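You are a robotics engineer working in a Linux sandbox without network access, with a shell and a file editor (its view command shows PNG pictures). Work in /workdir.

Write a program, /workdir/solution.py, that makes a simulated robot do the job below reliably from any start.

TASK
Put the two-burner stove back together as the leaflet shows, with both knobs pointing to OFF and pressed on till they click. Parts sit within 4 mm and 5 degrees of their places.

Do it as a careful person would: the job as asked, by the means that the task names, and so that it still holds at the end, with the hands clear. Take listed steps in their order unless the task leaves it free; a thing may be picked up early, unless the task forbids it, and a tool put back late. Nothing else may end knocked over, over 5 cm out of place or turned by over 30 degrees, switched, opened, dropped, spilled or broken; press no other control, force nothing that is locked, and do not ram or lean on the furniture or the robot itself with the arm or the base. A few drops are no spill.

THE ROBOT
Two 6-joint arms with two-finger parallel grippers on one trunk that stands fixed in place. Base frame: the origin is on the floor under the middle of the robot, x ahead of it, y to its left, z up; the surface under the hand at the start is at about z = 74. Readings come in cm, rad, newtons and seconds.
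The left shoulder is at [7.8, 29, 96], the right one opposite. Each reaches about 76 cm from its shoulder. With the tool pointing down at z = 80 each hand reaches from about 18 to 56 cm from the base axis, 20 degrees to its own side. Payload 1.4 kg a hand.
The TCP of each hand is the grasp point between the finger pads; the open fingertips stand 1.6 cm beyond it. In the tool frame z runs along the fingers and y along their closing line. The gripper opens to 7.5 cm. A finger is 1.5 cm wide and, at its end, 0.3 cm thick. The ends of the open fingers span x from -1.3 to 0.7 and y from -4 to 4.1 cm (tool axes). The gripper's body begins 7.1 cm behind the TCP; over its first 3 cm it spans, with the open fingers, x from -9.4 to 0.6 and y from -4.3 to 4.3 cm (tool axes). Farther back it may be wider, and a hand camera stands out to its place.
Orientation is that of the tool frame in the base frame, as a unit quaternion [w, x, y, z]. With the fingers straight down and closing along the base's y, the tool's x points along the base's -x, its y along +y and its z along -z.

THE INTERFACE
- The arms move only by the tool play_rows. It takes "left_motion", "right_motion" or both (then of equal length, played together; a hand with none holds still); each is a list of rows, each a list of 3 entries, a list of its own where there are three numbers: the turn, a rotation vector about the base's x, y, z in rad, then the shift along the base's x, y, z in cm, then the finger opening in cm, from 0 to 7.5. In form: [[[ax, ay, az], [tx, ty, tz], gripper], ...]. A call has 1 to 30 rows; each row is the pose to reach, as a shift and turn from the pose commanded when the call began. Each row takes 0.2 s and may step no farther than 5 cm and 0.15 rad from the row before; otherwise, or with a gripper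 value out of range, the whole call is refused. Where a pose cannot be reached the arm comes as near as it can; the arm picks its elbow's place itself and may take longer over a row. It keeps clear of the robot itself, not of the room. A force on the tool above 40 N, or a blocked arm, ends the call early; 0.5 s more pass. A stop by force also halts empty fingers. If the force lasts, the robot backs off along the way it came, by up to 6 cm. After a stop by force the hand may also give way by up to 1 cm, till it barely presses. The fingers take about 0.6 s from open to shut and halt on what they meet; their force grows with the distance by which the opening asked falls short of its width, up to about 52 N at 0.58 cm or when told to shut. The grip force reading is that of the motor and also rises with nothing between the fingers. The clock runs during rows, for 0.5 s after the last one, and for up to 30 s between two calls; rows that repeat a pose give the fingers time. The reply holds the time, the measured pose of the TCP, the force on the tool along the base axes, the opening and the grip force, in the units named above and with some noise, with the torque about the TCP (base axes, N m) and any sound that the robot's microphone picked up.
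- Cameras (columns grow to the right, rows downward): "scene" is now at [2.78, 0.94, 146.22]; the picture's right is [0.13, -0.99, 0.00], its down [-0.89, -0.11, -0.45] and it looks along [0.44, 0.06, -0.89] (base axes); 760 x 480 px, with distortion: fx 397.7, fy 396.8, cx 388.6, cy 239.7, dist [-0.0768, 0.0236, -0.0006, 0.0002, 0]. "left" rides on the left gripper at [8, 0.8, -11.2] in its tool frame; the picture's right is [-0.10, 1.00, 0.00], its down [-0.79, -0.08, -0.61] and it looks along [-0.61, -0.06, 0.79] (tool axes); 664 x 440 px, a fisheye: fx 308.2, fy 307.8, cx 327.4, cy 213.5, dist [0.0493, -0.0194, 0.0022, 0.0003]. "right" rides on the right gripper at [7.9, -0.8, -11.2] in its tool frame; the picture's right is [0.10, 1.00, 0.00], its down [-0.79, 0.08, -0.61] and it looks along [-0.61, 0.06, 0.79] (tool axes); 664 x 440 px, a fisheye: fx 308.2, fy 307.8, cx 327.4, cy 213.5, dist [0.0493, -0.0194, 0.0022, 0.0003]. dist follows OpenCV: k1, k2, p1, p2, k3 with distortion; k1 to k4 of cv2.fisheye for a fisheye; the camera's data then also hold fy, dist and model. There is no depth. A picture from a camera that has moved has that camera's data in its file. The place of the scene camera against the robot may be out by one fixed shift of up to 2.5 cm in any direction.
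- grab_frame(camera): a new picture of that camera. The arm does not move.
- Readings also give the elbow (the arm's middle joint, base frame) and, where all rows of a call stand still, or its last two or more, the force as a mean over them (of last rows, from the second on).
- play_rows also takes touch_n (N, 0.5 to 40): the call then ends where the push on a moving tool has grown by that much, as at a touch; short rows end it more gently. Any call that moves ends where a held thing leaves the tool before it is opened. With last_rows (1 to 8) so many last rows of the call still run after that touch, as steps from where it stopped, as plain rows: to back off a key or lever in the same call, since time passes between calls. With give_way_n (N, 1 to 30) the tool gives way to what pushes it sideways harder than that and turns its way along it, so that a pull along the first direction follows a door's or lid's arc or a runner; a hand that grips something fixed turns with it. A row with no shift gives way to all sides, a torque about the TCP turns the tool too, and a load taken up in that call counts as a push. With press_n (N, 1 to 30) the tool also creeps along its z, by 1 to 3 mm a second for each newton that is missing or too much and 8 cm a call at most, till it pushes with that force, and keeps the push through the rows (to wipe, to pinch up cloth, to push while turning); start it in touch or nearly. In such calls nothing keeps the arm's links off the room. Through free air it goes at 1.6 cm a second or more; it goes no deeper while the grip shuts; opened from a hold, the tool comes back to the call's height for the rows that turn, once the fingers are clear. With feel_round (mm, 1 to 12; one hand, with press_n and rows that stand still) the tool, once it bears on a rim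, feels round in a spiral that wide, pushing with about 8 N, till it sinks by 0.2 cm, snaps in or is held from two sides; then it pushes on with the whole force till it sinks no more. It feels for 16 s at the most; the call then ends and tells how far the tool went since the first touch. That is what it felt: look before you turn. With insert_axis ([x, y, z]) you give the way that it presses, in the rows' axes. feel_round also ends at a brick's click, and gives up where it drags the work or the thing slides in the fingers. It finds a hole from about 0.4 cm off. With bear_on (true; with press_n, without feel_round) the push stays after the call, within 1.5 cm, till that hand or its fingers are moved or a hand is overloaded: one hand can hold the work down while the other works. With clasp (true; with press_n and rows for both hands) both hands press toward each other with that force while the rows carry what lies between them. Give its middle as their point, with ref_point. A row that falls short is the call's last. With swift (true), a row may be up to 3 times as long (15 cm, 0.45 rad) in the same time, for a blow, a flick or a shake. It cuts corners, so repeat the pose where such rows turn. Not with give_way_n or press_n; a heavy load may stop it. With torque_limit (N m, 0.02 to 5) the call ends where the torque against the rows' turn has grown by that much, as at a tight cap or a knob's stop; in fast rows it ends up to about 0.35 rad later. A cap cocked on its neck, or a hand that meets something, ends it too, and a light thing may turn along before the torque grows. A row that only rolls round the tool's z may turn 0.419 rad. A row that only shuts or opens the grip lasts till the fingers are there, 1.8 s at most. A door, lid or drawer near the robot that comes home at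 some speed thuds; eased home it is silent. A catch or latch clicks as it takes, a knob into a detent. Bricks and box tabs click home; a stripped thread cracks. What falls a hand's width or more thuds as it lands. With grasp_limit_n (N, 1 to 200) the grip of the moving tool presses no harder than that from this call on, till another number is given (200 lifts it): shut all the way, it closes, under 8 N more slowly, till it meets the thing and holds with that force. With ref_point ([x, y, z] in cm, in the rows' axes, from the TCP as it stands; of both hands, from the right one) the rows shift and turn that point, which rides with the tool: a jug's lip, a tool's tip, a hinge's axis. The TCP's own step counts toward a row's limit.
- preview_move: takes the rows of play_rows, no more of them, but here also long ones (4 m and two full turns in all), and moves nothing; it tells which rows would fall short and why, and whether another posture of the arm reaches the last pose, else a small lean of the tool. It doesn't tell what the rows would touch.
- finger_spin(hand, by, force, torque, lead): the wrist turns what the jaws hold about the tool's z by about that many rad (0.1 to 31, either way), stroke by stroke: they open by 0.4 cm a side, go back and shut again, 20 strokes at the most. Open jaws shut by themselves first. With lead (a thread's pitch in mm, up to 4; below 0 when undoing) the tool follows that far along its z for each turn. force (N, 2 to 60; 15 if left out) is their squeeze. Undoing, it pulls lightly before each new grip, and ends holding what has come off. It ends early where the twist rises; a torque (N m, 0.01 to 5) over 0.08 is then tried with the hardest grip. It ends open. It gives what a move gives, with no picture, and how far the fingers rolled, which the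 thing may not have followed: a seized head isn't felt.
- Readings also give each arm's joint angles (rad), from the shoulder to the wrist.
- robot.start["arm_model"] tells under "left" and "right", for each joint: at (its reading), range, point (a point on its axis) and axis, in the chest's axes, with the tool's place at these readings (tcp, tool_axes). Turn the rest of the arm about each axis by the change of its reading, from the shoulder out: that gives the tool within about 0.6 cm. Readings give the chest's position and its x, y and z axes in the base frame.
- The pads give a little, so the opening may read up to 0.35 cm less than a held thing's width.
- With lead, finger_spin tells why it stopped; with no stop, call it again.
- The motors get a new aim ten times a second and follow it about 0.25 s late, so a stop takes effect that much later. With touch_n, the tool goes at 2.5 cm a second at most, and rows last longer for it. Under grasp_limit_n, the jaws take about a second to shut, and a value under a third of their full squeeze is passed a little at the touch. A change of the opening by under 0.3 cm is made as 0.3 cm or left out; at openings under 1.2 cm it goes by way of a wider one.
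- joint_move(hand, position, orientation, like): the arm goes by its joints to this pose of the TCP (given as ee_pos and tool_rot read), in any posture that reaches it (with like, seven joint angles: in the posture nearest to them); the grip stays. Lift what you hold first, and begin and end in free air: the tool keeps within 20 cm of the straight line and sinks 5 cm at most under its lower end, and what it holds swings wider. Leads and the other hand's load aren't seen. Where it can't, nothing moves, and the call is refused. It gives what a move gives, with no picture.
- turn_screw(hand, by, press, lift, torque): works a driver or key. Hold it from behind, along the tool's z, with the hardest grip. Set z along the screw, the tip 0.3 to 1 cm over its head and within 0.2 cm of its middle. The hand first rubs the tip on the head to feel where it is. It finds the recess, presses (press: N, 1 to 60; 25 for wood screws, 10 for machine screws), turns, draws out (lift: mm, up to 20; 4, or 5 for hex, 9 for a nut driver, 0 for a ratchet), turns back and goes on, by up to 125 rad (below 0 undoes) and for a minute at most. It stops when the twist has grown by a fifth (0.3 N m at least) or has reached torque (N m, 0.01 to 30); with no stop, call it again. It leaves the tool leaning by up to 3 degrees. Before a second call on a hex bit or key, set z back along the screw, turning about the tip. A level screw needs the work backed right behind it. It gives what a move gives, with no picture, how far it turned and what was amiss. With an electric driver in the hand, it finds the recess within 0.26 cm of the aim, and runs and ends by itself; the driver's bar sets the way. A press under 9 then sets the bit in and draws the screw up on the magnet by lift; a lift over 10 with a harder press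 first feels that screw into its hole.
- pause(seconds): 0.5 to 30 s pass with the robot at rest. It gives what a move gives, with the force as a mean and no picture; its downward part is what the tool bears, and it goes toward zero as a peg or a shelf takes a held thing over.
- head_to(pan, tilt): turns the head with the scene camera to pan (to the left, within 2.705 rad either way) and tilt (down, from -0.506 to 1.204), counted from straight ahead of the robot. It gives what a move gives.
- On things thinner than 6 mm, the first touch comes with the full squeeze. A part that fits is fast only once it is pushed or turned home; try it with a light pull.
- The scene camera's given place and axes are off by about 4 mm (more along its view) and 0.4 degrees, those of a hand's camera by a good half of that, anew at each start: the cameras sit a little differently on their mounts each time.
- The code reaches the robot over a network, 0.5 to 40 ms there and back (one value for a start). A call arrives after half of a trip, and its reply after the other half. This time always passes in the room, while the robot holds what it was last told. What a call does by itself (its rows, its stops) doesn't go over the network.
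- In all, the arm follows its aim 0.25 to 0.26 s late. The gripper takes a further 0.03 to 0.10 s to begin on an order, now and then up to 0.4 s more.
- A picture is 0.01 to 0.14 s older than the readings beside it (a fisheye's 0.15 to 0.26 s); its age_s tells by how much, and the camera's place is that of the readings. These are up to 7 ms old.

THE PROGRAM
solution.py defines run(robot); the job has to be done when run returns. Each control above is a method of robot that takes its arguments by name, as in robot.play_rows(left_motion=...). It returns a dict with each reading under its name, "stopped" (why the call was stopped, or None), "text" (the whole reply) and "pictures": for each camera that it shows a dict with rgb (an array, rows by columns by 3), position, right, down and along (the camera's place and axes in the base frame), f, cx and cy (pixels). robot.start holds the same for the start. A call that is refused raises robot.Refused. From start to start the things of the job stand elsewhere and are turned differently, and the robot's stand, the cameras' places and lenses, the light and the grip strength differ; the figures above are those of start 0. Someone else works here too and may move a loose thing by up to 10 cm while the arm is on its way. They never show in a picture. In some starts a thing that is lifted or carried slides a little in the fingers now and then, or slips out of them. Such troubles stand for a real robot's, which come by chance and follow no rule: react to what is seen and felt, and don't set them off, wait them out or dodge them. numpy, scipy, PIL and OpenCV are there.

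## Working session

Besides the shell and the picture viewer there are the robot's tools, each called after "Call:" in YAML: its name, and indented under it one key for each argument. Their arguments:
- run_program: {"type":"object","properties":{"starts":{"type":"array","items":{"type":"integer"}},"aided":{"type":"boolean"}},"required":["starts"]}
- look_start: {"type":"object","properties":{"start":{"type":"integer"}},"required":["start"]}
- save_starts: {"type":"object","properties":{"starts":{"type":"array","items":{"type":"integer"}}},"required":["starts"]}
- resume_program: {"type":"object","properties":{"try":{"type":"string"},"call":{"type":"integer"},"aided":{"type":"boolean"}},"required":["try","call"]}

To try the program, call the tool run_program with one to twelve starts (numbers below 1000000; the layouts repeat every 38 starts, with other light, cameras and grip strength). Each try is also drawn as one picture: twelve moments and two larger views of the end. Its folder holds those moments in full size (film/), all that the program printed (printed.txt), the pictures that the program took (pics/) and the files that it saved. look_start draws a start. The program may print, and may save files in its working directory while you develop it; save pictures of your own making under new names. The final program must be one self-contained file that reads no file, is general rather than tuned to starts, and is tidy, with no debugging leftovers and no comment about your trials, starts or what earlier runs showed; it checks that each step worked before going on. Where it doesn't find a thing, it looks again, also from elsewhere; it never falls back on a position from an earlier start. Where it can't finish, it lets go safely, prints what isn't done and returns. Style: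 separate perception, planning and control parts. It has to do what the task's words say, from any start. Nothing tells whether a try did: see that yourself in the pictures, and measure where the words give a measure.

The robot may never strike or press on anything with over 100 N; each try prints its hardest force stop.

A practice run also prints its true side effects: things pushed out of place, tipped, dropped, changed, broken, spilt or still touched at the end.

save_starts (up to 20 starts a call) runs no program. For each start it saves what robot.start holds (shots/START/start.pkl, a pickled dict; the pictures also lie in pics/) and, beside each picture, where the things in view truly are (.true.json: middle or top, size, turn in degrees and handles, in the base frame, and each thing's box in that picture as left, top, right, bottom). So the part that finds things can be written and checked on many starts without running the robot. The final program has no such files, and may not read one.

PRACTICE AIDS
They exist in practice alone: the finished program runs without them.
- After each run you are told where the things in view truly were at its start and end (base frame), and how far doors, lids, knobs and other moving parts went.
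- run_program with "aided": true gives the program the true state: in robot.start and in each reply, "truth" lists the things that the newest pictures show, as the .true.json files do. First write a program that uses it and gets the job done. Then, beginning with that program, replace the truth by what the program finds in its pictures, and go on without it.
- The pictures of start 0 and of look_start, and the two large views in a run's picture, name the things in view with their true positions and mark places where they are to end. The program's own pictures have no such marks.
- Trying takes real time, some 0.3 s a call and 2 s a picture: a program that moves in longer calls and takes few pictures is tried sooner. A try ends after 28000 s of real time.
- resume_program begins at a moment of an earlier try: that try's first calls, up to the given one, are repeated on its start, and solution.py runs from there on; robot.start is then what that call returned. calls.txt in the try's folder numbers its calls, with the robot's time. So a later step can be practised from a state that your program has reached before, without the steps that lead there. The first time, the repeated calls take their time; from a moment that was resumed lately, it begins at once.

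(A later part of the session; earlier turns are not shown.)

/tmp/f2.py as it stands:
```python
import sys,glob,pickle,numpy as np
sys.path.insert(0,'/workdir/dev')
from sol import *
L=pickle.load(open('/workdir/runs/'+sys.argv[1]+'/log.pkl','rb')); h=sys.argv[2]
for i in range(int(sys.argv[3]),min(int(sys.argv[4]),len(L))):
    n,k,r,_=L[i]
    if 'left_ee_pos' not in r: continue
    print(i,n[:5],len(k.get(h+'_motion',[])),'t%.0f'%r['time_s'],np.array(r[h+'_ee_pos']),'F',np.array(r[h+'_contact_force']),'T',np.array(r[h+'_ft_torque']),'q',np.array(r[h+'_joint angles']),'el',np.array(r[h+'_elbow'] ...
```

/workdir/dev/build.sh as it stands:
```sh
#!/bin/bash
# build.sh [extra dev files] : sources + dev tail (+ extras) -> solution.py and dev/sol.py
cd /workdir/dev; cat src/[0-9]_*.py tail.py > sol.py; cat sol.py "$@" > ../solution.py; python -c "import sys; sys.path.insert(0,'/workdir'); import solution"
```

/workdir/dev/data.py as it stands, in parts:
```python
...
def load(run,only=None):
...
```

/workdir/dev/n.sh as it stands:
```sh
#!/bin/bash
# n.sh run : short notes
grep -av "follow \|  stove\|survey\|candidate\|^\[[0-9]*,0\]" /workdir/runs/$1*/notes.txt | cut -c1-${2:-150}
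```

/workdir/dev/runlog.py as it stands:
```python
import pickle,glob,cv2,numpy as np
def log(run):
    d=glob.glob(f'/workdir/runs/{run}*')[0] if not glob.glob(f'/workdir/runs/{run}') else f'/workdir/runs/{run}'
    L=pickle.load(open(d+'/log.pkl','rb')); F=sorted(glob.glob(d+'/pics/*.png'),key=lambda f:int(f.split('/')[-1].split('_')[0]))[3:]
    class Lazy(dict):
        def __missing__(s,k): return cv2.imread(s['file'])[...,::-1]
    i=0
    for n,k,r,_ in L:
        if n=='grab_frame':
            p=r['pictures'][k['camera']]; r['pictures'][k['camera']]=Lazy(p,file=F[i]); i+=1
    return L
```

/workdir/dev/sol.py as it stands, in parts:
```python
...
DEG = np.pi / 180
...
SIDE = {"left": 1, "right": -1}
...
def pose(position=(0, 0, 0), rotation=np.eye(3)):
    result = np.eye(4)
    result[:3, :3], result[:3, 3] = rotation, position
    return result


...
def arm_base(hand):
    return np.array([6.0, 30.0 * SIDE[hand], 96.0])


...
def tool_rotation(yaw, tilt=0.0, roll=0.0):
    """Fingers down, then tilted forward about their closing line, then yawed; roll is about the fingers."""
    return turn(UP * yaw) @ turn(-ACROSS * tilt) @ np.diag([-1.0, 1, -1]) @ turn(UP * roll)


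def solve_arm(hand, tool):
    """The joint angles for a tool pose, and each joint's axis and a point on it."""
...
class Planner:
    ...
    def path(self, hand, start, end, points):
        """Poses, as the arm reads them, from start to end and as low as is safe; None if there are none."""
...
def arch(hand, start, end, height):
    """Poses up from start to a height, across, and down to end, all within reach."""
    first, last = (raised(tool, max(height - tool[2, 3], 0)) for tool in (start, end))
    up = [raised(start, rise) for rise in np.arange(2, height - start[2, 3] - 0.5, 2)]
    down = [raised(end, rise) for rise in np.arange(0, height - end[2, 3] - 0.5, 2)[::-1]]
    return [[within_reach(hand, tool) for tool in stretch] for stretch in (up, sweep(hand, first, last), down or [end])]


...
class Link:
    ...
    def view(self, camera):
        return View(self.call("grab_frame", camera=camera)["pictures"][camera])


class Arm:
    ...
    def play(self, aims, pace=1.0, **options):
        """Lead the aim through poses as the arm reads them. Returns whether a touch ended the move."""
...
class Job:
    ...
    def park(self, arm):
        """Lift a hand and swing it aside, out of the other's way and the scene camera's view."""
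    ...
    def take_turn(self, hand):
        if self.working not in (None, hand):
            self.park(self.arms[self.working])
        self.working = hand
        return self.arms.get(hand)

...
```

```bash
cd /workdir/dev; python /tmp/f2.py 016_start15 left 150 160 | cut -c1-230; cat > /tmp/f4.py <<'E'
import sys,glob,pickle,numpy as np
sys.path.insert(0,'/workdir/dev')
from sol import *
for d in sorted(glob.glob('/workdir/runs/01[3-6]*')):
    try: L=pickle.load(open(d+'/log.pkl','rb'))
    except Exception as e: continue
    last=None
    for i,(n,k,r,_) in enumerate(L):
        if 'left_ee_pos' not in r: continue
        for h in SIDE:
            q=np.array(r[h+'_joint angles']); F=np.array(r[h+'_contact_force'])
            if q[3]<0.53 and h+'_motion' in k and (last is None or i>last+3):
                last=i; print(d[-11:],i,h[0],q[[0,1,3,4,5,6]],F.round(0),(r['stopped'] or '')[:10])
E
python /tmp/f4.py
```

```text
150 play_ 3 t297 [51.56  3.26 88.22] F [ 6.3 -3.5  0.5] T [0.01 0.01 0.05] q [0.54 0.97 0.   0.78 1.05 1.59 0.03] el [ 26.49  17.9  110.91] 
151 pause 0 t298 [51.54  3.26 88.18] F [ 4.3 -2.3 -0.1] T [ 0.01  0.04 -0.03] q [0.54 0.97 0.   0.78 1.05 1.59 0.03] el [ 26.51  17.81 110.9 ] 
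153 play_ 13 t307 [66.1  23.94 84.12] F [-5.9  1.3 -0.1] T [ 0.02 -0.03 -0.01] q [0.11 1.25 0.   0.45 0.92 1.61 0.06] el [ 32.9   27.1  104.31] 
154 pause 0 t308 [66.06 23.95 84.07] F [-6.7  1.   0.1] T [-0.01 -0.04 -0.04] q [0.11 1.26 0.   0.44 0.92 1.61 0.06] el [ 32.88  27.11 104.2 ] 
156 play_ 7 t310 [65.91 23.85 78.87] F [-4.7  0.9  1.8] T [ 0.02 -0.01 -0.01] q [0.11 1.38 0.   0.37 0.91 1.61 0.06] el [ 33.81  27.   100.9 ] stopped in row 6 (left ha
157 play_ 1 t311 [65.8  23.89 78.7 ] F [-0.4 -0.3 -0.5] T [ 0.02  0.02 -0.03] q [0.11 1.39 0.   0.37 0.91 1.61 0.06] el [ 33.82  27.01 100.79] 
158 play_ 2 t312 [64.32 23.94 79.99] F [ 7.9 -0.8 -0.4] T [ 0.02  0.04 -0.04] q [0.11 1.24 0.   0.61 0.84 1.61 0.06] el [ 32.8   27.01 104.6 ] 
159 play_ 3 t313 [65.09 23.94 83.71] F [-5.6  1.1  1.1] T [ 0.03 -0.04  0.  ] q [0.11 1.25 0.   0.45 0.95 1.61 0.06] el [ 32.9   27.11 104.3 ] 
/013_start0 109 r [ 0.94  1.11  0.46  0.98  1.51 -0.01] [-4. -5. -1.] 
014_start11 128 l [-0.23  1.29  0.52  0.94  1.59  0.07] [ 4.  0. -1.] 
014_start11 138 l [0.32 1.09 0.5  1.15 1.57 0.01] [-7.  2. -1.] 
/014_start2 150 l [ 0.7   1.13  0.51  0.85  1.53 -0.06] [-5.  4. -1.] 
/014_start6 160 l [ 0.14  1.22  0.51  1.2   1.26 -1.23] [-28.   2.  -5.] 
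/014_start6 165 l [0.22 1.21 0.39 1.03 1.76 0.09] [-4.  2.  0.] 
016_start11 112 r [ 0.12  1.09  0.51  1.23  1.55 -0.04] [ 4.  0. -0.] 
016_start11 176 l [-0.23  1.21  0.53  1.01  1.6   0.07] [-4. -0. -2.] 
016_start11 185 l [-0.22  1.27  0.53  0.94  1.62  0.08] [-8. -2. -0.] 
016_start11 353 l [-0.51  1.24  0.32  1.32  1.47 -0.47] [-1. -1.  1.] 
016_start15 153 l [0.11 1.25 0.45 0.92 1.61 0.06] [-6.  1. -0.] 
016_start15 157 l [0.11 1.39 0.37 0.91 1.61 0.06] [-0. -0. -0.] 
016_start15 234 l [0.53 1.08 0.43 1.33 1.57 0.02] [-5.  3. -2.] 
016_start15 246 l [0.54 1.1  0.47 1.27 1.58 0.03] [-6.  4. -1.] 
016_start15 404 r [-0.5   1.17  0.5   1.06  1.34 -0.45] [ 5. -4.  0.] 
016_start16 99 r [-0.01  1.41  0.52  0.26  1.56 -0.02] [-8.  0.  2.] 
016_start16 308 r [ 0.71  1.1   0.44  1.02  1.52 -0.07] [ 4.  3. -1.] 
016_start16 425 r [-0.42  1.18  0.44  1.15  1.44 -0.39] [ 3. -1. -1.] 
016_start16 435 r [-0.42  1.21  0.52  1.06  1.43 -0.39] [-2.  1. -3.] 
/016_start3 130 l [0.07 1.21 0.51 1.17 1.53 0.07] [-6.  0. -0.] 
/016_start3 255 r [0.72 1.05 0.46 1.37 1.57 0.11] [-4. -4. -3.] 
/016_start3 270 r [ 1.03  1.29  0.41  0.98  1.43 -0.28] [-0.  0.  2.] 
/016_start3 276 r [ 1.03  1.34  0.46  0.88  1.43 -0.28] [ 2.  2. -0.] 
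/016_start4 95 r [-0.06  1.33  0.51  0.42  1.53 -0.05] [-0. -0.  1.] 
/016_start4 101 r [-0.16  1.26  0.33  1.27  1.42  0.49] [ 4. -0. -1.] 
/016_start4 113 r [-0.05  1.45  0.48  0.34  1.53 -0.05] [-7.  0.  1.] 
/016_start4 117 r [-0.05  1.49  0.38  0.41  1.53 -0.05] [-2.  0.  1.] 
/016_start4 194 l [ 0.81  1.13  0.5   0.95  1.56 -0.09] [ 2. -3.  0.] 
/016_start4 281 r [ 0.74  1.04  0.53  1.15  1.55 -0.05] [-0. -0. -0.] 
/016_start4 315 l [ 0.81  1.12  0.43  1.04  1.55 -0.08] [ 4. -5.  0.] 
/016_start4 325 l [ 0.81  1.26  0.34  1.04  1.55 -0.09] [-1.  0. -0.] 
/016_start4 354 l [ 0.81  1.1   0.47  0.99  1.55 -0.09] [ 6. -6.  1.] 
/016_start4 390 l [ 0.81  1.15  0.38  1.05  1.55 -0.08] [-2.  1.  0.] 
```

```bash
cd /workdir; python - <<'E'
import json,glob
for s in (6,15):
    f=glob.glob(f'shots/{s}/**/*scene*.true.json',recursive=True)[0]
    t=json.load(open(f)); t=t if isinstance(t,list) else t.get('things',t)
    for x in t:
        if any(w in x['name'] for w in ('leaflet','stove','tray','small burner cup','cloth','towel')): print(s,{k:v for k,v in x.items() if k not in('box',)})
E
cd dev; ./n.sh 016_start15 150 | sed -n '/^\[14[0-9]/,/^\[175/p' | head -20; ls /workdir/runs/016_start6/pics | tail -6
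```

```text
6 {'name': 'two-burner stove', 'centre': [48.0, -8.3, 77.7], 'size': [47.0, 28.8, 7.4], 'yaw': -89.0, 'tilt': 0, 'foot_top_z': [74.0, 81.4]}
6 {'name': 'small burner cup', 'centre': [60.3, 21.4, 75.4], 'size': [4.6, 4.6, 2.1], 'yaw': 85.0, 'tilt': 0, 'foot_top_z': [74.4, 76.5]}
6 {'name': 'stove knob', 'centre': [34.4, 21.9, 75.5], 'size': [3.6, 3.4, 2.3], 'yaw': 104.0, 'tilt': 0, 'foot_top_z': [74.4, 76.7]}
6 {'name': 'stove knob', 'centre': [30.0, -42.6, 75.5], 'size': [3.6, 3.4, 2.3], 'yaw': -52.0, 'tilt': 0, 'foot_top_z': [74.4, 76.7]}
6 {'name': 'blue stove tray', 'centre': [46.3, -52.3, 74.6], 'size': [32.0, 39.0, 1.2], 'yaw': -91.0, 'tilt': 0, 'foot_top_z': [74.0, 75.2]}
6 {'name': 'green stove tray', 'centre': [48.5, 34.8, 74.6], 'size': [32.0, 39.0, 1.2], 'yaw': -92.0, 'tilt': 0, 'foot_top_z': [74.0, 75.2]}
15 {'name': 'two-burner stove', 'centre': [50.2, -8.4, 77.7], 'size': [47.0, 28.8, 7.4], 'yaw': -87.0, 'tilt': 0, 'foot_top_z': [74.0, 81.4]}
15 {'name': 'small burner cup', 'centre': [66.6, 24.1, 75.4], 'size': [4.6, 4.6, 2.1], 'yaw': -90.0, 'tilt': 0, 'foot_top_z': [74.4, 76.5]}
15 {'name': 'stove knob', 'centre': [39.0, 24.1, 75.5], 'size': [3.6, 3.4, 2.3], 'yaw': -55.0, 'tilt': 0, 'foot_top_z': [74.4, 76.7]}
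15 {'name': 'stove knob', 'centre': [39.0, -40.1, 75.5], 'size': [3.6, 3.4, 2.3], 'yaw': -160.0, 'tilt': 0, 'foot_top_z': [74.4, 76.7]}
15 {'name': 'blue stove tray', 'centre': [53.0, -50.5, 74.6], 'size': [32.0, 39.0, 1.2], 'yaw': -90.0, 'tilt': 0, 'foot_top_z': [74.0, 75.2]}
[140,32]       T large burner cup [51.5, 3.6, 89.0] 1
[145,33]       T large burner cup [51.7, 3.7, 83.0] 1
[145,33]   servo [ 0.45 -0.8  -0.03 -0.03  0.06  0.01]
[148,34]       T large burner cup [51.7, 3.7, 81.5] 2
[148,34]   down [-0.49 -0.26  0.07  0.04  0.01 -0.03] False [3.9, -2.3, 2.8]
[153,35]   seat large burner cup [ 0.63  1.92  0.05 -0.06  0.07 -0.01]
[153,35] == small burner cup left rest cost 1.57 tilt 27.00 w 4.60 0.00 yaws 0.00 -41.49
[156,36]   seen [ 0.    0.    0.    1.   -0.14 -0.49]
[157,36]    !! play_rows stopped in row 6 (left hand): the force on the tool passed its limit at 40 N (the readings are from after the stop) []
[157,36] SETBACK stopped in row 6 (left hand): the force on the tool passed its limit at 40 N (th 6.16
[164,37] scene 0.00 0.63 [-0.07  0.24 -0.01 -0.13  0.02  0.11]
[164,37] == small burner cup left rest cost 1.90 tilt 32.00 w 4.60 0.00 yaws -30.00 -41.49
[168,38]   seen [ 0.    0.    0.   -0.42 -0.16  0.02]
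[171,39]   seen [ 0.    0.   -0.   -0.75 -0.22  0.1 ]
[174,39]   grip [ 0.04 -0.43 -0.15  0.17  0.01  0.09] False width 4.48 4.60
[177,40]       T small burner cup [66.3, 24.1, 77.8] 0
[177,40]   in hand [ 1.01  0.77  0.01 -0.18  0.14 -0.01]
[181,41]       T small burner cup [39.2, 3.3, 87.7] 0
[188,42]       T small burner cup [39.6, 3.0, 81.2] 0
[188,42] == small burner cup right final cost 0.27 tilt 8.00 w 4.60 0.00 yaws 44.98 3.51
152_left.json
152_left.png
156_left.json
156_left.png
162_left.json
162_left.png
```

```bash
cd /workdir/dev; cp -r src src_v3; cat > exp4.py <<'E'

def _run(robot):
    job = Job(robot)
    for arm in job.arms.values(): job.park(arm)
    def fk_tool(hand, swing, radius, z, yaw, tilt):
        return pose(arm_base(hand) + (radius*np.cos(swing), radius*np.sin(swing), z-96), tool_rotation(swing+yaw, tilt))
    for hand, swing, z, yaw, tilt in [("left",-0.163,84,-1.146,21*DEG),("left",-0.163,90,-1.146,21*DEG),("left",0.3,84,-1.146,21*DEG),("left",-0.163,84,0,21*DEG),("left",-0.163,84,1.146,21*DEG),("right",0.163,84,1.146,21*DEG),("right",-0.3,84,-1.146,21*DEG)]:
        arm = job.take_turn(hand); arm.opening = 6.2
        radii = np.arange(40, 75, 0.1)
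        bends = np.array([solve_arm(hand, fk_tool(hand, swing, r, z, yaw, tilt))[0][2] for r in radii])
        at = lambda q: fk_tool(hand, swing, radii[np.argmax(bends <= q)], z, yaw, tilt)
        try:
            arm.play(sum(arch(hand, arm.reading, at(0.9), 92), []))
            out = []
            for q in (0.7, 0.6, 0.55, 0.5, 0.45, 0.4, 0.35, 0.3):
                arm.play([at(q)] * 3)
                r = job.link.readings
                out.append(f"{r[hand+'_joint angles'][3]:.2f}:{norm(r[hand+'_contact_force']):.0f}")
        except Setback as e:
            out.append("STOP " + str(e)[:30] + f" {job.link.readings[hand+'_joint angles']}")
        print(hand, swing, z, yaw, *out)
        job.link.view(hand)
        with suppress(Setback): arm.play([at(0.9)])
E
./build.sh exp4.py
```

```text
(no output)
```

Call:
run_program:
  starts: [6]
  aided: true

```text
start 6: the program ran to its end; ended at 102 s after 62 calls; force stops 5, the hardest at 40 N; side effects: none; picture: runs/017_start6/film.png
truly, at the start (base frame, cm): two-burner stove middle [48.0, -8.3, 77.7], turned -89.0 degrees; drip pan middle [38.8, 40.6, 75.0], turned -92.0 degrees; large burner cup middle [64.5, -39.9, 75.4], turned 88.0 degrees; large flame ring middle [52.5, 24.2, 75.2], turned -92.0 degrees; large burner cap middle [39.1, -39.9, 75.0], turned 134.0 degrees; pan support middle [57.6, 39.8, 77.0], turned -92.0 degrees; drip pan middle [36.3, -57.6, 75.0], turned -91.0 degrees; small burner cup middle [60.3, 21.4, 75.4], turned 85.0 degrees; small flame ring middle [55.9, -41.9, 75.2], turned -81.0 degrees; small burner cap middle [43.9, 26.5, 75.0], turned -156.0 degrees; pan support middle [53.4, -57.3, 77.0], turned -1.0 degrees; stove knob middle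 [34.4, 21.9, 75.5], turned 104.0 degrees; stove knob middle [30.0, -42.6, 75.5], turned -52.0 degrees; blue stove tray middle [46.3, -52.3, 74.6], turned -91.0 degrees; green stove tray middle [48.5, 34.8, 74.6], turned -92.0 degrees
truly, at the end (base frame, cm): two-burner stove middle [48.0, -8.3, 77.7], turned -89.0 degrees; drip pan middle [38.8, 40.6, 75.0], turned -92.0 degrees; large burner cup middle [64.5, -39.9, 75.4], turned 88.0 degrees; large flame ring middle [52.5, 24.2, 75.2], turned -92.0 degrees; large burner cap middle [39.1, -39.9, 75.0], turned 134.0 degrees; pan support middle [57.6, 39.8, 77.0], turned -92.0 degrees; drip pan middle [36.3, -57.6, 75.0], turned -91.0 degrees; small burner cup middle [60.3, 21.4, 75.4], turned 85.0 degrees; small flame ring middle [55.9, -41.9, 75.2], turned -81.0 degrees; small burner cap middle [43.9, 26.5, 75.0], turned -156.0 degrees; pan support middle [53.4, -57.3, 77.0], turned -1.0 degrees; stove knob middle [34.4, 21.9, 75.5], turned 104.0 degrees; stove knob middle [30.0, -42.6, 75.5], turned -52.0 degrees; blue stove tray middle [46.3, -52.3, 74.6], turned -91.0 degrees; stove leaflet middle [74.7, -8.9, 87.3], turned -91.0 degrees; green stove tray middle [48.5, 34.8, 74.6], turned -92.0 degrees
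left -0.163 84 -1.146 0.70:7 0.60:7 0.57:7 0.54:37 STOP stopped in row 1 (left hand):  [0.129, 1.197, 0.0, 0.538, 1.208, 1.239, -1.148]
left -0.163 90 -1.146 0.70:8 0.58:10 0.54:10 STOP stopped in row 3 (left hand):  [0.131, 1.063, 0.0, 0.541, 1.19, 1.236, -1.155]
left 0.3 84 -1.146 0.71:10 0.62:9 0.57:8 STOP stopped in row 3 (left hand):  [-0.335, 1.19, 0.0, 0.543, 1.213, 1.23, -1.157]
left -0.163 84 0 0.71:9 0.61:4 0.57:8 0.53:37 STOP stopped in row 2 (left hand):  [0.164, 1.204, 0.0, 0.529, 1.075, 1.566, -0.005]
left -0.163 84 1.146 0.71:9 0.61:4 0.57:8 0.53:37 STOP stopped in row 2 (left hand):  [0.164, 1.204, 0.0, 0.529, 1.075, 1.566, -0.005] STOP stopped in row 18 (left hand): [0.192, 1.096, 0.0, 0.515, 1.227, 1.868, 0.881]
right 0.163 84 1.146 0.68:7 0.61:7 0.55:7 0.48:7 0.43:6 0.39:5 0.36:4 0.35:4
right -0.3 84 -1.146 0.66:7 0.56:7 0.51:6 0.46:7 0.39:5 0.31:2 0.31:1 0.28:3
```

```bash
cd /workdir/dev; cat > exp4.py <<'E'

def _run(robot):
    job = Job(robot)
    for arm in job.arms.values(): job.park(arm)
    def fk_tool(hand, swing, radius, z, yaw, tilt):
        return pose(arm_base(hand) + (radius*np.cos(swing), radius*np.sin(swing), z-96), tool_rotation(swing+yaw, tilt))
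    for hand, swing, z, yaw, tilt in [("left",0.3,90,0,21*DEG),("right",-0.3,90,0,21*DEG)]:
        arm = job.take_turn(hand); arm.opening = 6.2
        radii = np.arange(30, 75, 0.02)
        bends = np.array([solve_arm(hand, fk_tool(hand, swing, r, z, yaw, tilt))[0][2] for r in radii])
        at = lambda q: fk_tool(hand, swing, radii[np.argmax(bends <= q)], z, yaw, tilt)
        arm.play(sum(arch(hand, arm.reading, at(1.2), 92), []))
        def seq(label, qs, n=2):
            out = []
            for q in qs:
                try: arm.play([at(q)] * n); s = ""
                except Setback as e: s = "STOP"
                r = job.link.readings
                out.append(f"{r[hand+'_joint angles'][3]:.2f}:{r[hand+'_contact_force'][0]:.0f}{s}")
            print(hand[0], label, *out)
        seq("slow", (1.0, .9, .8, .7, .65, .6, .55, .5, .45, .4, .35, .3))
        if abs(job.link.readings[hand+'_joint angles'][3] - .3) > .1:
            seq("fast", (0.9, 0.35, 0.35), 1)
        seq("back", (.4, .45, .5, .55, .6, .7, .9))
E
./build.sh exp4.py
```

```text
(no output)
```

Call:
run_program:
  starts: [6,15,44]
  aided: true

```text
start 6: the program ran to its end; ended at 66 s after 46 calls; force stops 9, the hardest at 40 N; side effects: none; picture: runs/018_start6/film.png
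truly, at the start (base frame, cm): two-burner stove middle [48.0, -8.3, 77.7], turned -89.0 degrees; drip pan middle [38.8, 40.6, 75.0], turned -92.0 degrees; large burner cup middle [64.5, -39.9, 75.4], turned 88.0 degrees; large flame ring middle [52.5, 24.2, 75.2], turned -92.0 degrees; large burner cap middle [39.1, -39.9, 75.0], turned 134.0 degrees; pan support middle [57.6, 39.8, 77.0], turned -92.0 degrees; drip pan middle [36.3, -57.6, 75.0], turned -91.0 degrees; small burner cup middle [60.3, 21.4, 75.4], turned 85.0 degrees; small flame ring middle [55.9, -41.9, 75.2], turned -81.0 degrees; small burner cap middle [43.9, 26.5, 75.0], turned -156.0 degrees; pan support middle [53.4, -57.3, 77.0], turned -1.0 degrees; stove knob middle [34.4, 21.9, 75.5], turned 104.0 degrees; stove knob middle [30.0, -42.6, 75.5], turned -52.0 degrees; blue stove tray middle [46.3, -52.3, 74.6], turned -91.0 degrees; green stove tray middle [48.5, 34.8, 74.6], turned -92.0 degrees
truly, at the end (base frame, cm): two-burner stove middle [48.0, -8.3, 77.7], turned -89.0 degrees; drip pan middle [38.8, 40.6, 75.0], turned -92.0 degrees; large burner cup middle [64.5, -39.9, 75.4], turned 88.0 degrees; large flame ring middle [52.5, 24.2, 75.2], turned -92.0 degrees; large burner cap middle [39.1, -39.9, 75.0], turned 134.0 degrees; pan support middle [57.6, 39.8, 77.0], turned -92.0 degrees; drip pan middle [36.3, -57.6, 75.0], turned -91.0 degrees; small burner cup middle [60.3, 21.4, 75.4], turned 85.0 degrees; small flame ring middle [55.9, -41.9, 75.2], turned -81.0 degrees; small burner cap middle [43.9, 26.5, 75.0], turned -156.0 degrees; pan support middle [53.4, -57.3, 77.0], turned -1.0 degrees; stove knob middle [34.4, 21.9, 75.5], turned 104.0 degrees; stove knob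 middle [30.0, -42.6, 75.5], turned -52.0 degrees; blue stove tray middle [46.3, -52.3, 74.6], turned -91.0 degrees; stove leaflet middle [74.7, -8.9, 87.3], turned -91.0 degrees; green stove tray middle [48.5, 34.8, 74.6], turned -92.0 degrees
l slow 0.99:-7 0.90:-6 0.79:-8 0.70:-6 0.65:-8 0.59:-6 0.53:-6 0.54:-5STOP 0.53:-1STOP 0.54:-1STOP 0.58:3STOP 0.55:5STOP
l fast 0.90:9 0.51:-2STOP 0.54:-3STOP
l back 0.54:5STOP 0.53:-34 0.53:8STOP 0.54:-34 0.56:7 0.67:9 0.88:8
r slow 0.98:-5 0.88:-6 0.77:-7 0.65:-6 0.61:-8 0.56:-7 0.49:-7 0.42:-5 0.35:-3 0.32:-2 0.32:-2 0.26:2
r back 0.28:-1 0.28:-1 0.43:4 0.50:7 0.56:8 0.66:7 0.87:6

start 15: the program ran to its end; ended at 61 s after 43 calls; force stops 0; side effects: none; picture: runs/018_start15/film.png
truly, at the start (base frame, cm): two-burner stove middle [50.2, -8.4, 77.7], turned -87.0 degrees; drip pan middle [43.2, 40.0, 75.0], turned -90.0 degrees; large burner cup middle [77.8, -43.9, 75.0], turned 128.0 degrees; large flame ring middle [57.4, 24.1, 75.2], turned -90.0 degrees; large burner cap middle [49.4, -40.1, 75.0], turned 165.0 degrees; pan support middle [62.0, 39.8, 77.0], turned -90.0 degrees; drip pan middle [42.6, -59.1, 75.0], turned 113.0 degrees; small burner cup middle [66.6, 24.1, 75.4], turned -90.0 degrees; small flame ring middle [57.4, -40.1, 75.2], turned -90.0 degrees; small burner cap middle [47.3, 20.9, 75.1], turned 132.0 degrees; pan support middle [62.0, -55.8, 77.0], turned -90.0 degrees; stove knob middle [39.0, 24.1, 75.5], turned -55.0 degrees; stove knob middle [39.0, -40.1, 75.5], turned -160.0 degrees; blue stove tray middle [53.0, -50.5, 74.6], turned -90.0 degrees
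truly, at the end (base frame, cm): two-burner stove middle [50.2, -8.4, 77.7], turned -87.0 degrees; drip pan middle [43.2, 40.0, 75.0], turned -90.0 degrees; large burner cup middle [77.8, -43.9, 75.0], turned 128.0 degrees; large flame ring middle [57.4, 24.1, 75.2], turned -90.0 degrees; large burner cap middle [49.4, -40.1, 75.0], turned 165.0 degrees; pan support middle [62.0, 39.8, 77.0], turned -90.0 degrees; drip pan middle [42.6, -59.1, 75.0], turned 113.0 degrees; small burner cup middle [66.6, 24.1, 75.4], turned -90.0 degrees; small flame ring middle [57.4, -40.1, 75.2], turned -90.0 degrees; small burner cap middle [47.3, 20.9, 75.1], turned 132.0 degrees; pan support middle [62.0, -55.8, 77.0], turned -90.0 degrees; stove knob middle [39.0, 24.1, 75.5], turned -55.0 degrees; stove knob middle [39.0, -40.1, 75.5], turned -160.0 degrees; blue stove tray middle [53.0, -50.5, 74.6], turned -90.0 degrees
l slow 1.01:-6 0.90:-7 0.80:-8 0.70:-6 0.64:-7 0.60:-7 0.56:-7 0.50:-8 0.43:-6 0.40:-5 0.36:-4 0.35:-26
l back 0.35:-26 0.46:7 0.50:8 0.54:6 0.58:7 0.70:8 0.92:8
r slow 0.99:-2 0.90:-6 0.80:-6 0.69:-6 0.65:-6 0.60:-6 0.54:-3 0.50:-6 0.44:-4 0.38:-4 0.34:-3 0.33:-3
r back 0.34:-2 0.42:5 0.46:5 0.54:5 0.58:7 0.68:7 0.88:8

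start 44: the program ran to its end; ended at 65 s after 46 calls; force stops 8, the hardest at 40 N; side effects: none; picture: runs/018_start44/film.png
truly, at the start (base frame, cm): two-burner stove middle [48.0, -8.3, 77.7], turned -89.0 degrees; drip pan middle [38.8, 40.6, 75.0], turned -92.0 degrees; large burner cup middle [64.5, -39.9, 75.4], turned 88.0 degrees; large flame ring middle [52.5, 24.2, 75.2], turned -92.0 degrees; large burner cap middle [39.1, -39.9, 75.0], turned 134.0 degrees; pan support middle [57.6, 39.8, 77.0], turned -92.0 degrees; drip pan middle [36.3, -57.6, 75.0], turned -91.0 degrees; small burner cup middle [60.3, 21.4, 75.4], turned 85.0 degrees; small flame ring middle [55.9, -41.9, 75.2], turned -81.0 degrees; small burner cap middle [43.9, 26.5, 75.0], turned -156.0 degrees; pan support middle [53.4, -57.3, 77.0], turned -1.0 degrees; stove knob middle [34.4, 21.9, 75.5], turned 104.0 degrees; stove knob middle [30.0, -42.6, 75.5], turned -52.0 degrees; blue stove tray middle [46.3, -52.3, 74.6], turned -91.0 degrees; green stove tray middle [48.5, 34.8, 74.6], turned -92.0 degrees
truly, at the end (base frame, cm): two-burner stove middle [48.0, -8.3, 77.7], turned -89.0 degrees; drip pan middle [38.8, 40.6, 75.0], turned -92.0 degrees; large burner cup middle [64.5, -39.9, 75.4], turned 88.0 degrees; large flame ring middle [52.5, 24.2, 75.2], turned -92.0 degrees; large burner cap middle [39.1, -39.9, 75.0], turned 134.0 degrees; pan support middle [57.6, 39.8, 77.0], turned -92.0 degrees; drip pan middle [36.3, -57.6, 75.0], turned -91.0 degrees; small burner cup middle [60.3, 21.4, 75.4], turned 85.0 degrees; small flame ring middle [55.9, -41.9, 75.2], turned -81.0 degrees; small burner cap middle [43.9, 26.5, 75.0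], turned -156.0 degrees; pan support middle [53.4, -57.3, 77.0], turned -1.0 degrees; stove knob middle [34.4, 21.9, 75.5], turned 104.0 degrees; stove knob middle [30.0, -42.6, 75.5], turned -52.0 degrees; blue stove tray middle [46.3, -52.3, 74.6], turned -91.0 degrees; stove leaflet middle [74.7, -8.9, 87.3], turned -91.0 degrees; green stove tray middle [48.5, 34.8, 74.6], turned -92.0 degrees
l slow 1.00:-8 0.91:-7 0.81:-7 0.71:-6 0.65:-7 0.61:-7 0.56:-6 0.54:-28 0.56:7STOP 0.53:-1STOP 0.55:-3STOP 0.54:-2STOP
l fast 0.93:7 0.51:-6 0.51:-9
l back 0.53:-12STOP 0.56:4STOP 0.55:8STOP 0.54:1STOP 0.66:7 0.74:6 0.93:6
r slow 1.02:-5 0.91:-6 0.81:-8 0.70:-7 0.65:-7 0.60:-8 0.55:-6 0.50:-6 0.44:-6 0.39:-5 0.33:-4 0.29:0
r back 0.33:1 0.39:4 0.46:5 0.51:8 0.56:6 0.68:6 0.89:-2
```

```bash
cd /workdir/dev; grep -a "" /workdir/runs/016_start4/notes.txt | sed -n '/== large burner cup/,/== small burner cup/p' | cut -c1-140 | head -70
```

```text
[95,23] == large burner cup right rest cost 5.36 tilt 52.00 w 5.80 0.00 yaws 0.00 59.81
[98,24]   candidate large burner cup [ 76.86 -33.55  74.19] 0.67 1.00 0.89
[98,24]   seen [ 0.    0.    0.    0.66  0.19 -0.38]
[98,24] == large burner cup right rest cost 6.72 tilt 45.00 w 1.18 0 yaws 0.00 119.81
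[101,25]   candidate large burner cup [ 87.08 -38.31  75.1 ] 0.50 1.00 2.33
[101,25]   seen [ 0.    0.    0.   10.22 -4.77  0.91]
[101,25] no route for large burner cup [ 87.08 -38.31  75.1 ]
[102,25]    !! play_rows  ["right hand out of reach, approached as far as the arm can: row 16 (row 16: the arm can't take that pose from thi
[105,26] scene 0.00 0.62 [ 0.09  0.17 -0.02 -0.1   0.02  0.18]
[105,26] survey left pan support [57.47 46.2 ] 0.32 [0.32 0.32]
[105,26] survey right pan support [ 58.37 -51.08] 0.32 [0.32 0.32]
[105,26] survey small burner cup [ 46.85 -14.65] 0.04 [ 0.04  0.02 -1.   -1.  ]
[105,26] survey large flame ring [51.91 29.69] 0.24 [ 0.24  0.04 -1.   -1.  ]
[105,26] survey small flame ring [ 53.88 -31.9 ] 0.17 [ 0.17  0.05 -1.   -1.  ]
[105,26] survey large burner cap [ 76.73 -33.96] 0.02 [ 0.02 -1.   -1.   -1.  ]
[105,26] survey right knob [ 37.72 -36.37] 0.12 [ 0.12 -1.   -1.   -1.  ]
[107,27] scene 0.50 0.63 [ 0.07  0.04 -0.1  -0.25  0.2   0.18]
[107,27] survey left pan support [57.28 46.19] 0.32 [0.32 0.32]
[107,27] survey right pan support [ 58.3  -50.95] 0.32 [0.32 0.32]
[107,27] survey small burner cup [64.34 33.32] 0.05 [ 0.05  0.01 -1.   -1.  ]
[107,27] survey large flame ring [51.9  29.76] 0.25 [ 0.25  0.01 -1.   -1.  ]
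[107,27] survey small flame ring [ 53.8  -31.81] 0.15 [ 0.15  0.05 -1.   -1.  ]
[107,27] survey right knob [ 37.68 -36.34] 0.10 [ 0.1 -1.  -1.  -1. ]
[109,28] scene -0.50 0.62 [ 0.04  0.14  0.02 -0.09 -0.23  0.09]
[109,28] survey left pan support [57.4  46.07] 0.32 [0.32 0.31]
[109,28] survey right pan support [ 58.4  -51.14] 0.32 [0.32 0.31]
[109,28] survey large burner cup [ 76.04 -33.71] 0.00 [ 0. -1. -1. -1.]
[109,28] survey small burner cup [64.16 33.06] 0.12 [ 0.12  0.01 -1.   -1.  ]
[109,28] survey large flame ring [51.86 29.59] 0.19 [ 0.19  0.07 -1.   -1.  ]
[109,28] survey small flame ring [ 53.9  -31.93] 0.18 [ 0.18  0.05 -1.   -1.  ]
[109,28] survey large burner cap [ 44.69 -35.37] 0.00 [ 0.08  0.   -1.   -1.  ]
[109,28] survey right knob [ 37.71 -36.39] 0.14 [ 0.14 -1.   -1.   -1.  ]
[109,28] == large burner cup right rest cost 5.19 tilt 52.00 w 5.80 0.00 yaws -0.00 59.81
[113,29]   candidate large burner cup [ 76.81 -33.55  74.18] 0.67 1.00 0.62
[113,29]   seen [ 0.    0.    0.    0.76  0.16 -0.38]
[120,30]   follow Socket [-0.56  0.73 -0.11  0.64 -0.03  0.09] 0.51 1.00
[120,30]   seen [ 0.    0.   -0.    1.41  0.13 -0.3 ]
[120,30] == large burner cup right rest cost 6.77 tilt 45.00 w 1.18 0 yaws -0.00 119.81
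[123,31]   candidate large burner cup [ 83.71 -37.04  74.01] 0.51 0.84 1.79
[123,31]   seen [ 0.    0.    0.    6.26 -3.46 -0.26]
[123,31] no route for large burner cup [ 83.71 -37.04  74.01]
[126,32]   candidate large burner cup [ 77.18 -33.63  74.15] 0.73 1.00 0.93
[126,32] == large burner cup right rest cost 6.72 tilt 45.00 w 1.18 0 yaws -0.00 119.81
[129,33]   candidate large burner cup [ 76.43 -33.69  74.16] 0.72 0.91 1.29
[129,33]   seen [ 0.    0.   -0.   -0.75 -0.06  0.01]
[132,34]   follow Socket [-0.37  0.02 -0.02 -0.04 -0.19 -0.03] 0.68 0.83
[132,34]   seen [ 0.    0.   -0.   -0.8  -0.26 -0.02]
[135,34]   grip [ 0.08  0.22 -0.26 -0.02 -0.03 -0.06] False width 1.13 1.18
[138,35]       T large burner cup [74.8, -33.5, 77.5] 7
[138,35]   follow Socket [ 5.27 -0.99 -0.29 -0.15  0.18 -0.01] 0.71 0.67
[138,35]   in hand [ 5.28 -0.97 -0.21  0.13  0.17  0.27]
[142,36]       T large burner cup [34.6, 8.5, 88.3] 4
[142,36]   follow Socket [ 0.86  5.72  0.56 -0.27  0.02  0.11] 0.54 0.70
[142,36]   stove [-0.06 -0.05 -0.05  0.03 -0.16 -0.04] 0.71 0.39
[151,37]       T large burner cup [34.8, 8.9, 81.2] 0
[151,37]   stove [-0.09  0.03  0.06 -0.09  0.06 -0.06] 0.75 0.27
[151,37]   candidate large burner cup [36.38  9.36 80.41] 0.54 1.00 1.69
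[151,37] == large burner cup left final cost 0.87 tilt 8.00 w 5.80 0.00 yaws -30.03 -15.19
[156,38]   candidate large burner cup [36.24  8.64 80.78] 0.74 1.00 2.60
[156,38]   seen [ 0.    0.    0.   -0.14 -0.73  0.38]
[160,39]   follow Socket [ 0.23  1.65  0.01  0.01 -0.04 -0.08] 0.77 1.00
[160,39]   seen [ 0.    0.    0.   -0.13 -0.76  0.3 ]
[164,39]   grip [ 0.01  0.11  0.34  0.02 -0.   -0.02] False width 5.66 5.80
[167,40]       T large burner cup [34.7, 8.8, 83.9] 0
[167,40]   follow Socket [ 0.07  1.05 -0.02 -0.01 -0.07 -0.03] 0.69 0.77
[167,40]   in hand [ 0.07  1.05 -0.02 -0.01 -0.07 -0.03]
[170,41]       T large burner cup [46.5, 9.0, 89.2] 1
[170,41]   follow Socket [ 0.27 -0.34  0.03  0.05  0.04 -0.06] 0.60 0.77
[170,41]   stove [-0.03  0.04 -0.21 -0.25 -0.05  0.06] 0.75 0.66
[173,42]       T large burner cup [46.8, 9.1, 83.1] 1
```

```bash
cd /workdir/dev; cat replay.py cases.py mont.py | head -90; ls /workdir/runs/016_start4/
```

```text
"""replay.py run... : re-run a try's own program on its logged replies and save the perception cases."""
import sys,glob,pickle,types,os,numpy as np
from runlog import log
def replay(run):
    d=f'/workdir/runs/{run}'; L=log(run); m=types.ModuleType('m'); sys.modules['m']=m
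    exec(compile(open(d+'/solution.py').read(),'old','exec'),m.__dict__)
    key={m.STOVE:'STOVE',m.TRAY:'TRAY',m.LEAFLET:'LEAFLET',m.PAN:'PAN',m.SUPPORT:'SUPPORT',m.KNOB:'KNOB'}
    for n in ('CUP','RING','CAP'):
        for s in m.SIDE: key[getattr(m,n)[s]]=f"{n}['{s}']"
    class R:
        i=0; pic=-1; last=None; Refused=RuntimeError
        start=pickle.load(open(d+'/start.pkl' if os.path.exists(d+'/start.pkl') else f"/workdir/shots/{run.split('start')[1]}/start.pkl",'rb'))
        def __getattr__(s,n):
            def f(**k):
                if R.i>=len(L) or L[R.i][0]!=n: raise KeyboardInterrupt(f'diverged at {R.i}')
                r=L[R.i][2]; R.i+=1
                if n=='grab_frame': R.pic+=1; R.picture=dict(r['pictures'][k['camera']]); R.cam=k['camera']; R.truth=r.get('truth')
                else: R.last=r
                return r
            return f
    job=m.Job(R()); C=[]
    def grab(kind,view,**k):
        w=job.world
        C.append(dict(kind=kind,run=run,pic=R.pic,picture=R.picture,camera=view.camera.copy(),hand=R.cam,truth=R.truth,reading=job.arms[R.cam].reading if R.cam!='scene' else None,
            tool=job.arms[R.cam].tool if R.cam!='scene' else None,doubt=job.arms[R.cam].doubt if R.cam!='scene' else None,width=R.last.get(R.cam+'_gripper_width'),stove=w.stove.copy(),fixtures=[(key[s],p) for s,p in w.fixtures],
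            parts={p.name:(None if p.pose is None else p.pose.copy(),p.seated) for p in w.parts},**k))
    fp,fo,su=m.find_part,m.follow_part,m.survey
    def find_part(view,world,part,*a,**k):
        grab('find',view,name=part.name); r=fp(view,world,part,*a,**k); C[-1]['result']=r; return r
    def follow_part(view,shape,expected,doubt,blockers=(),pivot=None):
        grab('follow',view,shape=key[shape],expected=expected,prior=doubt,blockers=[(key[s],p) for s,p in blockers],pivot=pivot); r=fo(view,shape,expected,doubt,blockers,pivot); C[-1]['result']=r; return r
    def survey(view,world,wanted):
        grab('survey',view,names=[p.name for p in wanted]); return su(view,world,wanted)
    m.find_part,m.follow_part,m.survey=find_part,follow_part,survey
    co=m.Arm.correct
    def correct(arm,view,correction,left):
        cam=correction@view.camera; true=correction@arm.tool
        s=m.fit(view,m.alone(m.STOVE),np.linalg.inv(correction)@job.world.stove,m.spread(2,2,1,1),[(p.shape,np.linalg.inv(correction)@p.pose) for p in job.world.parts if p.pose is not None],arm.tool[:3,3],(2,2))
        if s.score: C.append(dict(kind='cal',run=run,pic=R.pic,hand=arm.hand,reading=arm.reading,true=job.world.stove@np.linalg.inv(s.pose)@arm.tool,cov=s.covariance,score=s.score,width=arm.width,model=arm.tool,joints=R.last[arm.hand+'_joint angles']))
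        co(arm,view,correction,left)
    m.Arm.correct=correct
    try: job.run()
    except (KeyboardInterrupt,Exception) as e: print(run,R.i,len(L),repr(e)[:80])
    pickle.dump(C,open(d+'/cases.pkl','wb'))
if __name__=='__main__':
    for r in sys.argv[1:]: replay(r)
import pickle,glob,cv2
from data import *
def cases(pat,kind):
    return [c for f in sorted(glob.glob(f'/workdir/runs/{pat}/cases.pkl')) for c in pickle.load(open(f,'rb')) if c['kind']==kind]
def setup(c):
    rgb=cv2.imread(c['picture']['file'])[...,::-1]; v=View(dict(c['picture'],rgb=rgb)); v.rgb=rgb
    if c['hand']!='scene':
        v.camera=inv(c['tool'])@c['camera']
        for h in Fingers(c['width']).hulls(): v.leave_out(h)
    v.camera=c['camera']; w=World(c['stove'],[(eval(s),p) for s,p in c['fixtures']])
    for p in w.parts: p.pose,p.seated=c['parts'][p.name]
    return v,w,{p.name:p for p in w.parts}
def true_pose(c,shape,near):
    """truth of the nearest thing of this shape, moved into the program's frame by the stove"""
    s0=pickle.load(open(f"/workdir/runs/{c['run']}/log.pkl",'rb')) if False else None
    if c['run'] not in _ST: _ST[c['run']]=next(t for n,k,r,_ in log(c['run']) for t in r.get('truth') or [] if t['name']=='two-burner stove')
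    st=tpose(_ST[c['run']]); off=c['stove'][:3,3]-st[:3,3]
    o=[(np.array(t['centre'])-UP*shape.height/2+off,t) for t in c['truth'] or [] if NAMES.get(t['name']) is shape]
    return min(o,key=lambda a:norm(a[0]-near)) if o else (np.full(3,np.nan),{})
_ST={}
import cv2,numpy as np,sys,glob,pickle
# usage: mont.py run cols scale crop(x0,y0,x1,y1|-) ids...   (ids = picture numbers as in notes.txt)
run,cols,sc,crop=sys.argv[1],int(sys.argv[2]),float(sys.argv[3]),sys.argv[4]
from runlog import log; L=log(run)
P=[(k['camera'],r['pictures'][k['camera']]) for n,k,r,_ in L if n=='grab_frame']
ims=[]
for i in sys.argv[5:]:
    cam,im=P[int(i)]; im=im['rgb'][...,::-1]
    im=np.ascontiguousarray(im[::-1,::-1]) if cam!='scene' else cv2.resize(im,(664,440))
    if crop!='-':
        x0,y0,x1,y1=map(int,crop.split(',')); im=im[y0:y1,x0:x1]
    im=cv2.resize(im,None,fx=sc,fy=sc,interpolation=cv2.INTER_CUBIC if sc>1 else cv2.INTER_AREA)
    cv2.putText(im,i,(5,18),0,0.6,(0,255,255),2); ims.append(im)
while len(ims)%cols: ims.append(ims[0]*0)
cv2.imwrite('/tmp/a.png',np.vstack([np.hstack(ims[i:i+cols]) for i in range(0,len(ims),cols)]))
calls.txt
film
film.png
log.pkl
notes.txt
pics
printed.txt
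solution.py
```

```bash
cd /workdir/dev; sed -i "s/grab('find',view,name=part.name); r=fp/grab('find',view,name=part.name,args=a); r=fp/" replay.py; (python replay.py 016_start4 016_start3 016_start10 016_start6 > /tmp/r1.txt 2>&1 &) ; time python replay.py 016_start11 016_start14 016_start15 016_start16; sleep 20; cat /tmp/r1.txt; python mont.py 016_start4 2 1 - 24 25 31 32
```

```text
Still running in the background as job /tmp/bash_jobs.1000/ed09cec3b403 (pid 5322).
real	9m34.590s
user	9m23.463s
sys	0m1.239s
```

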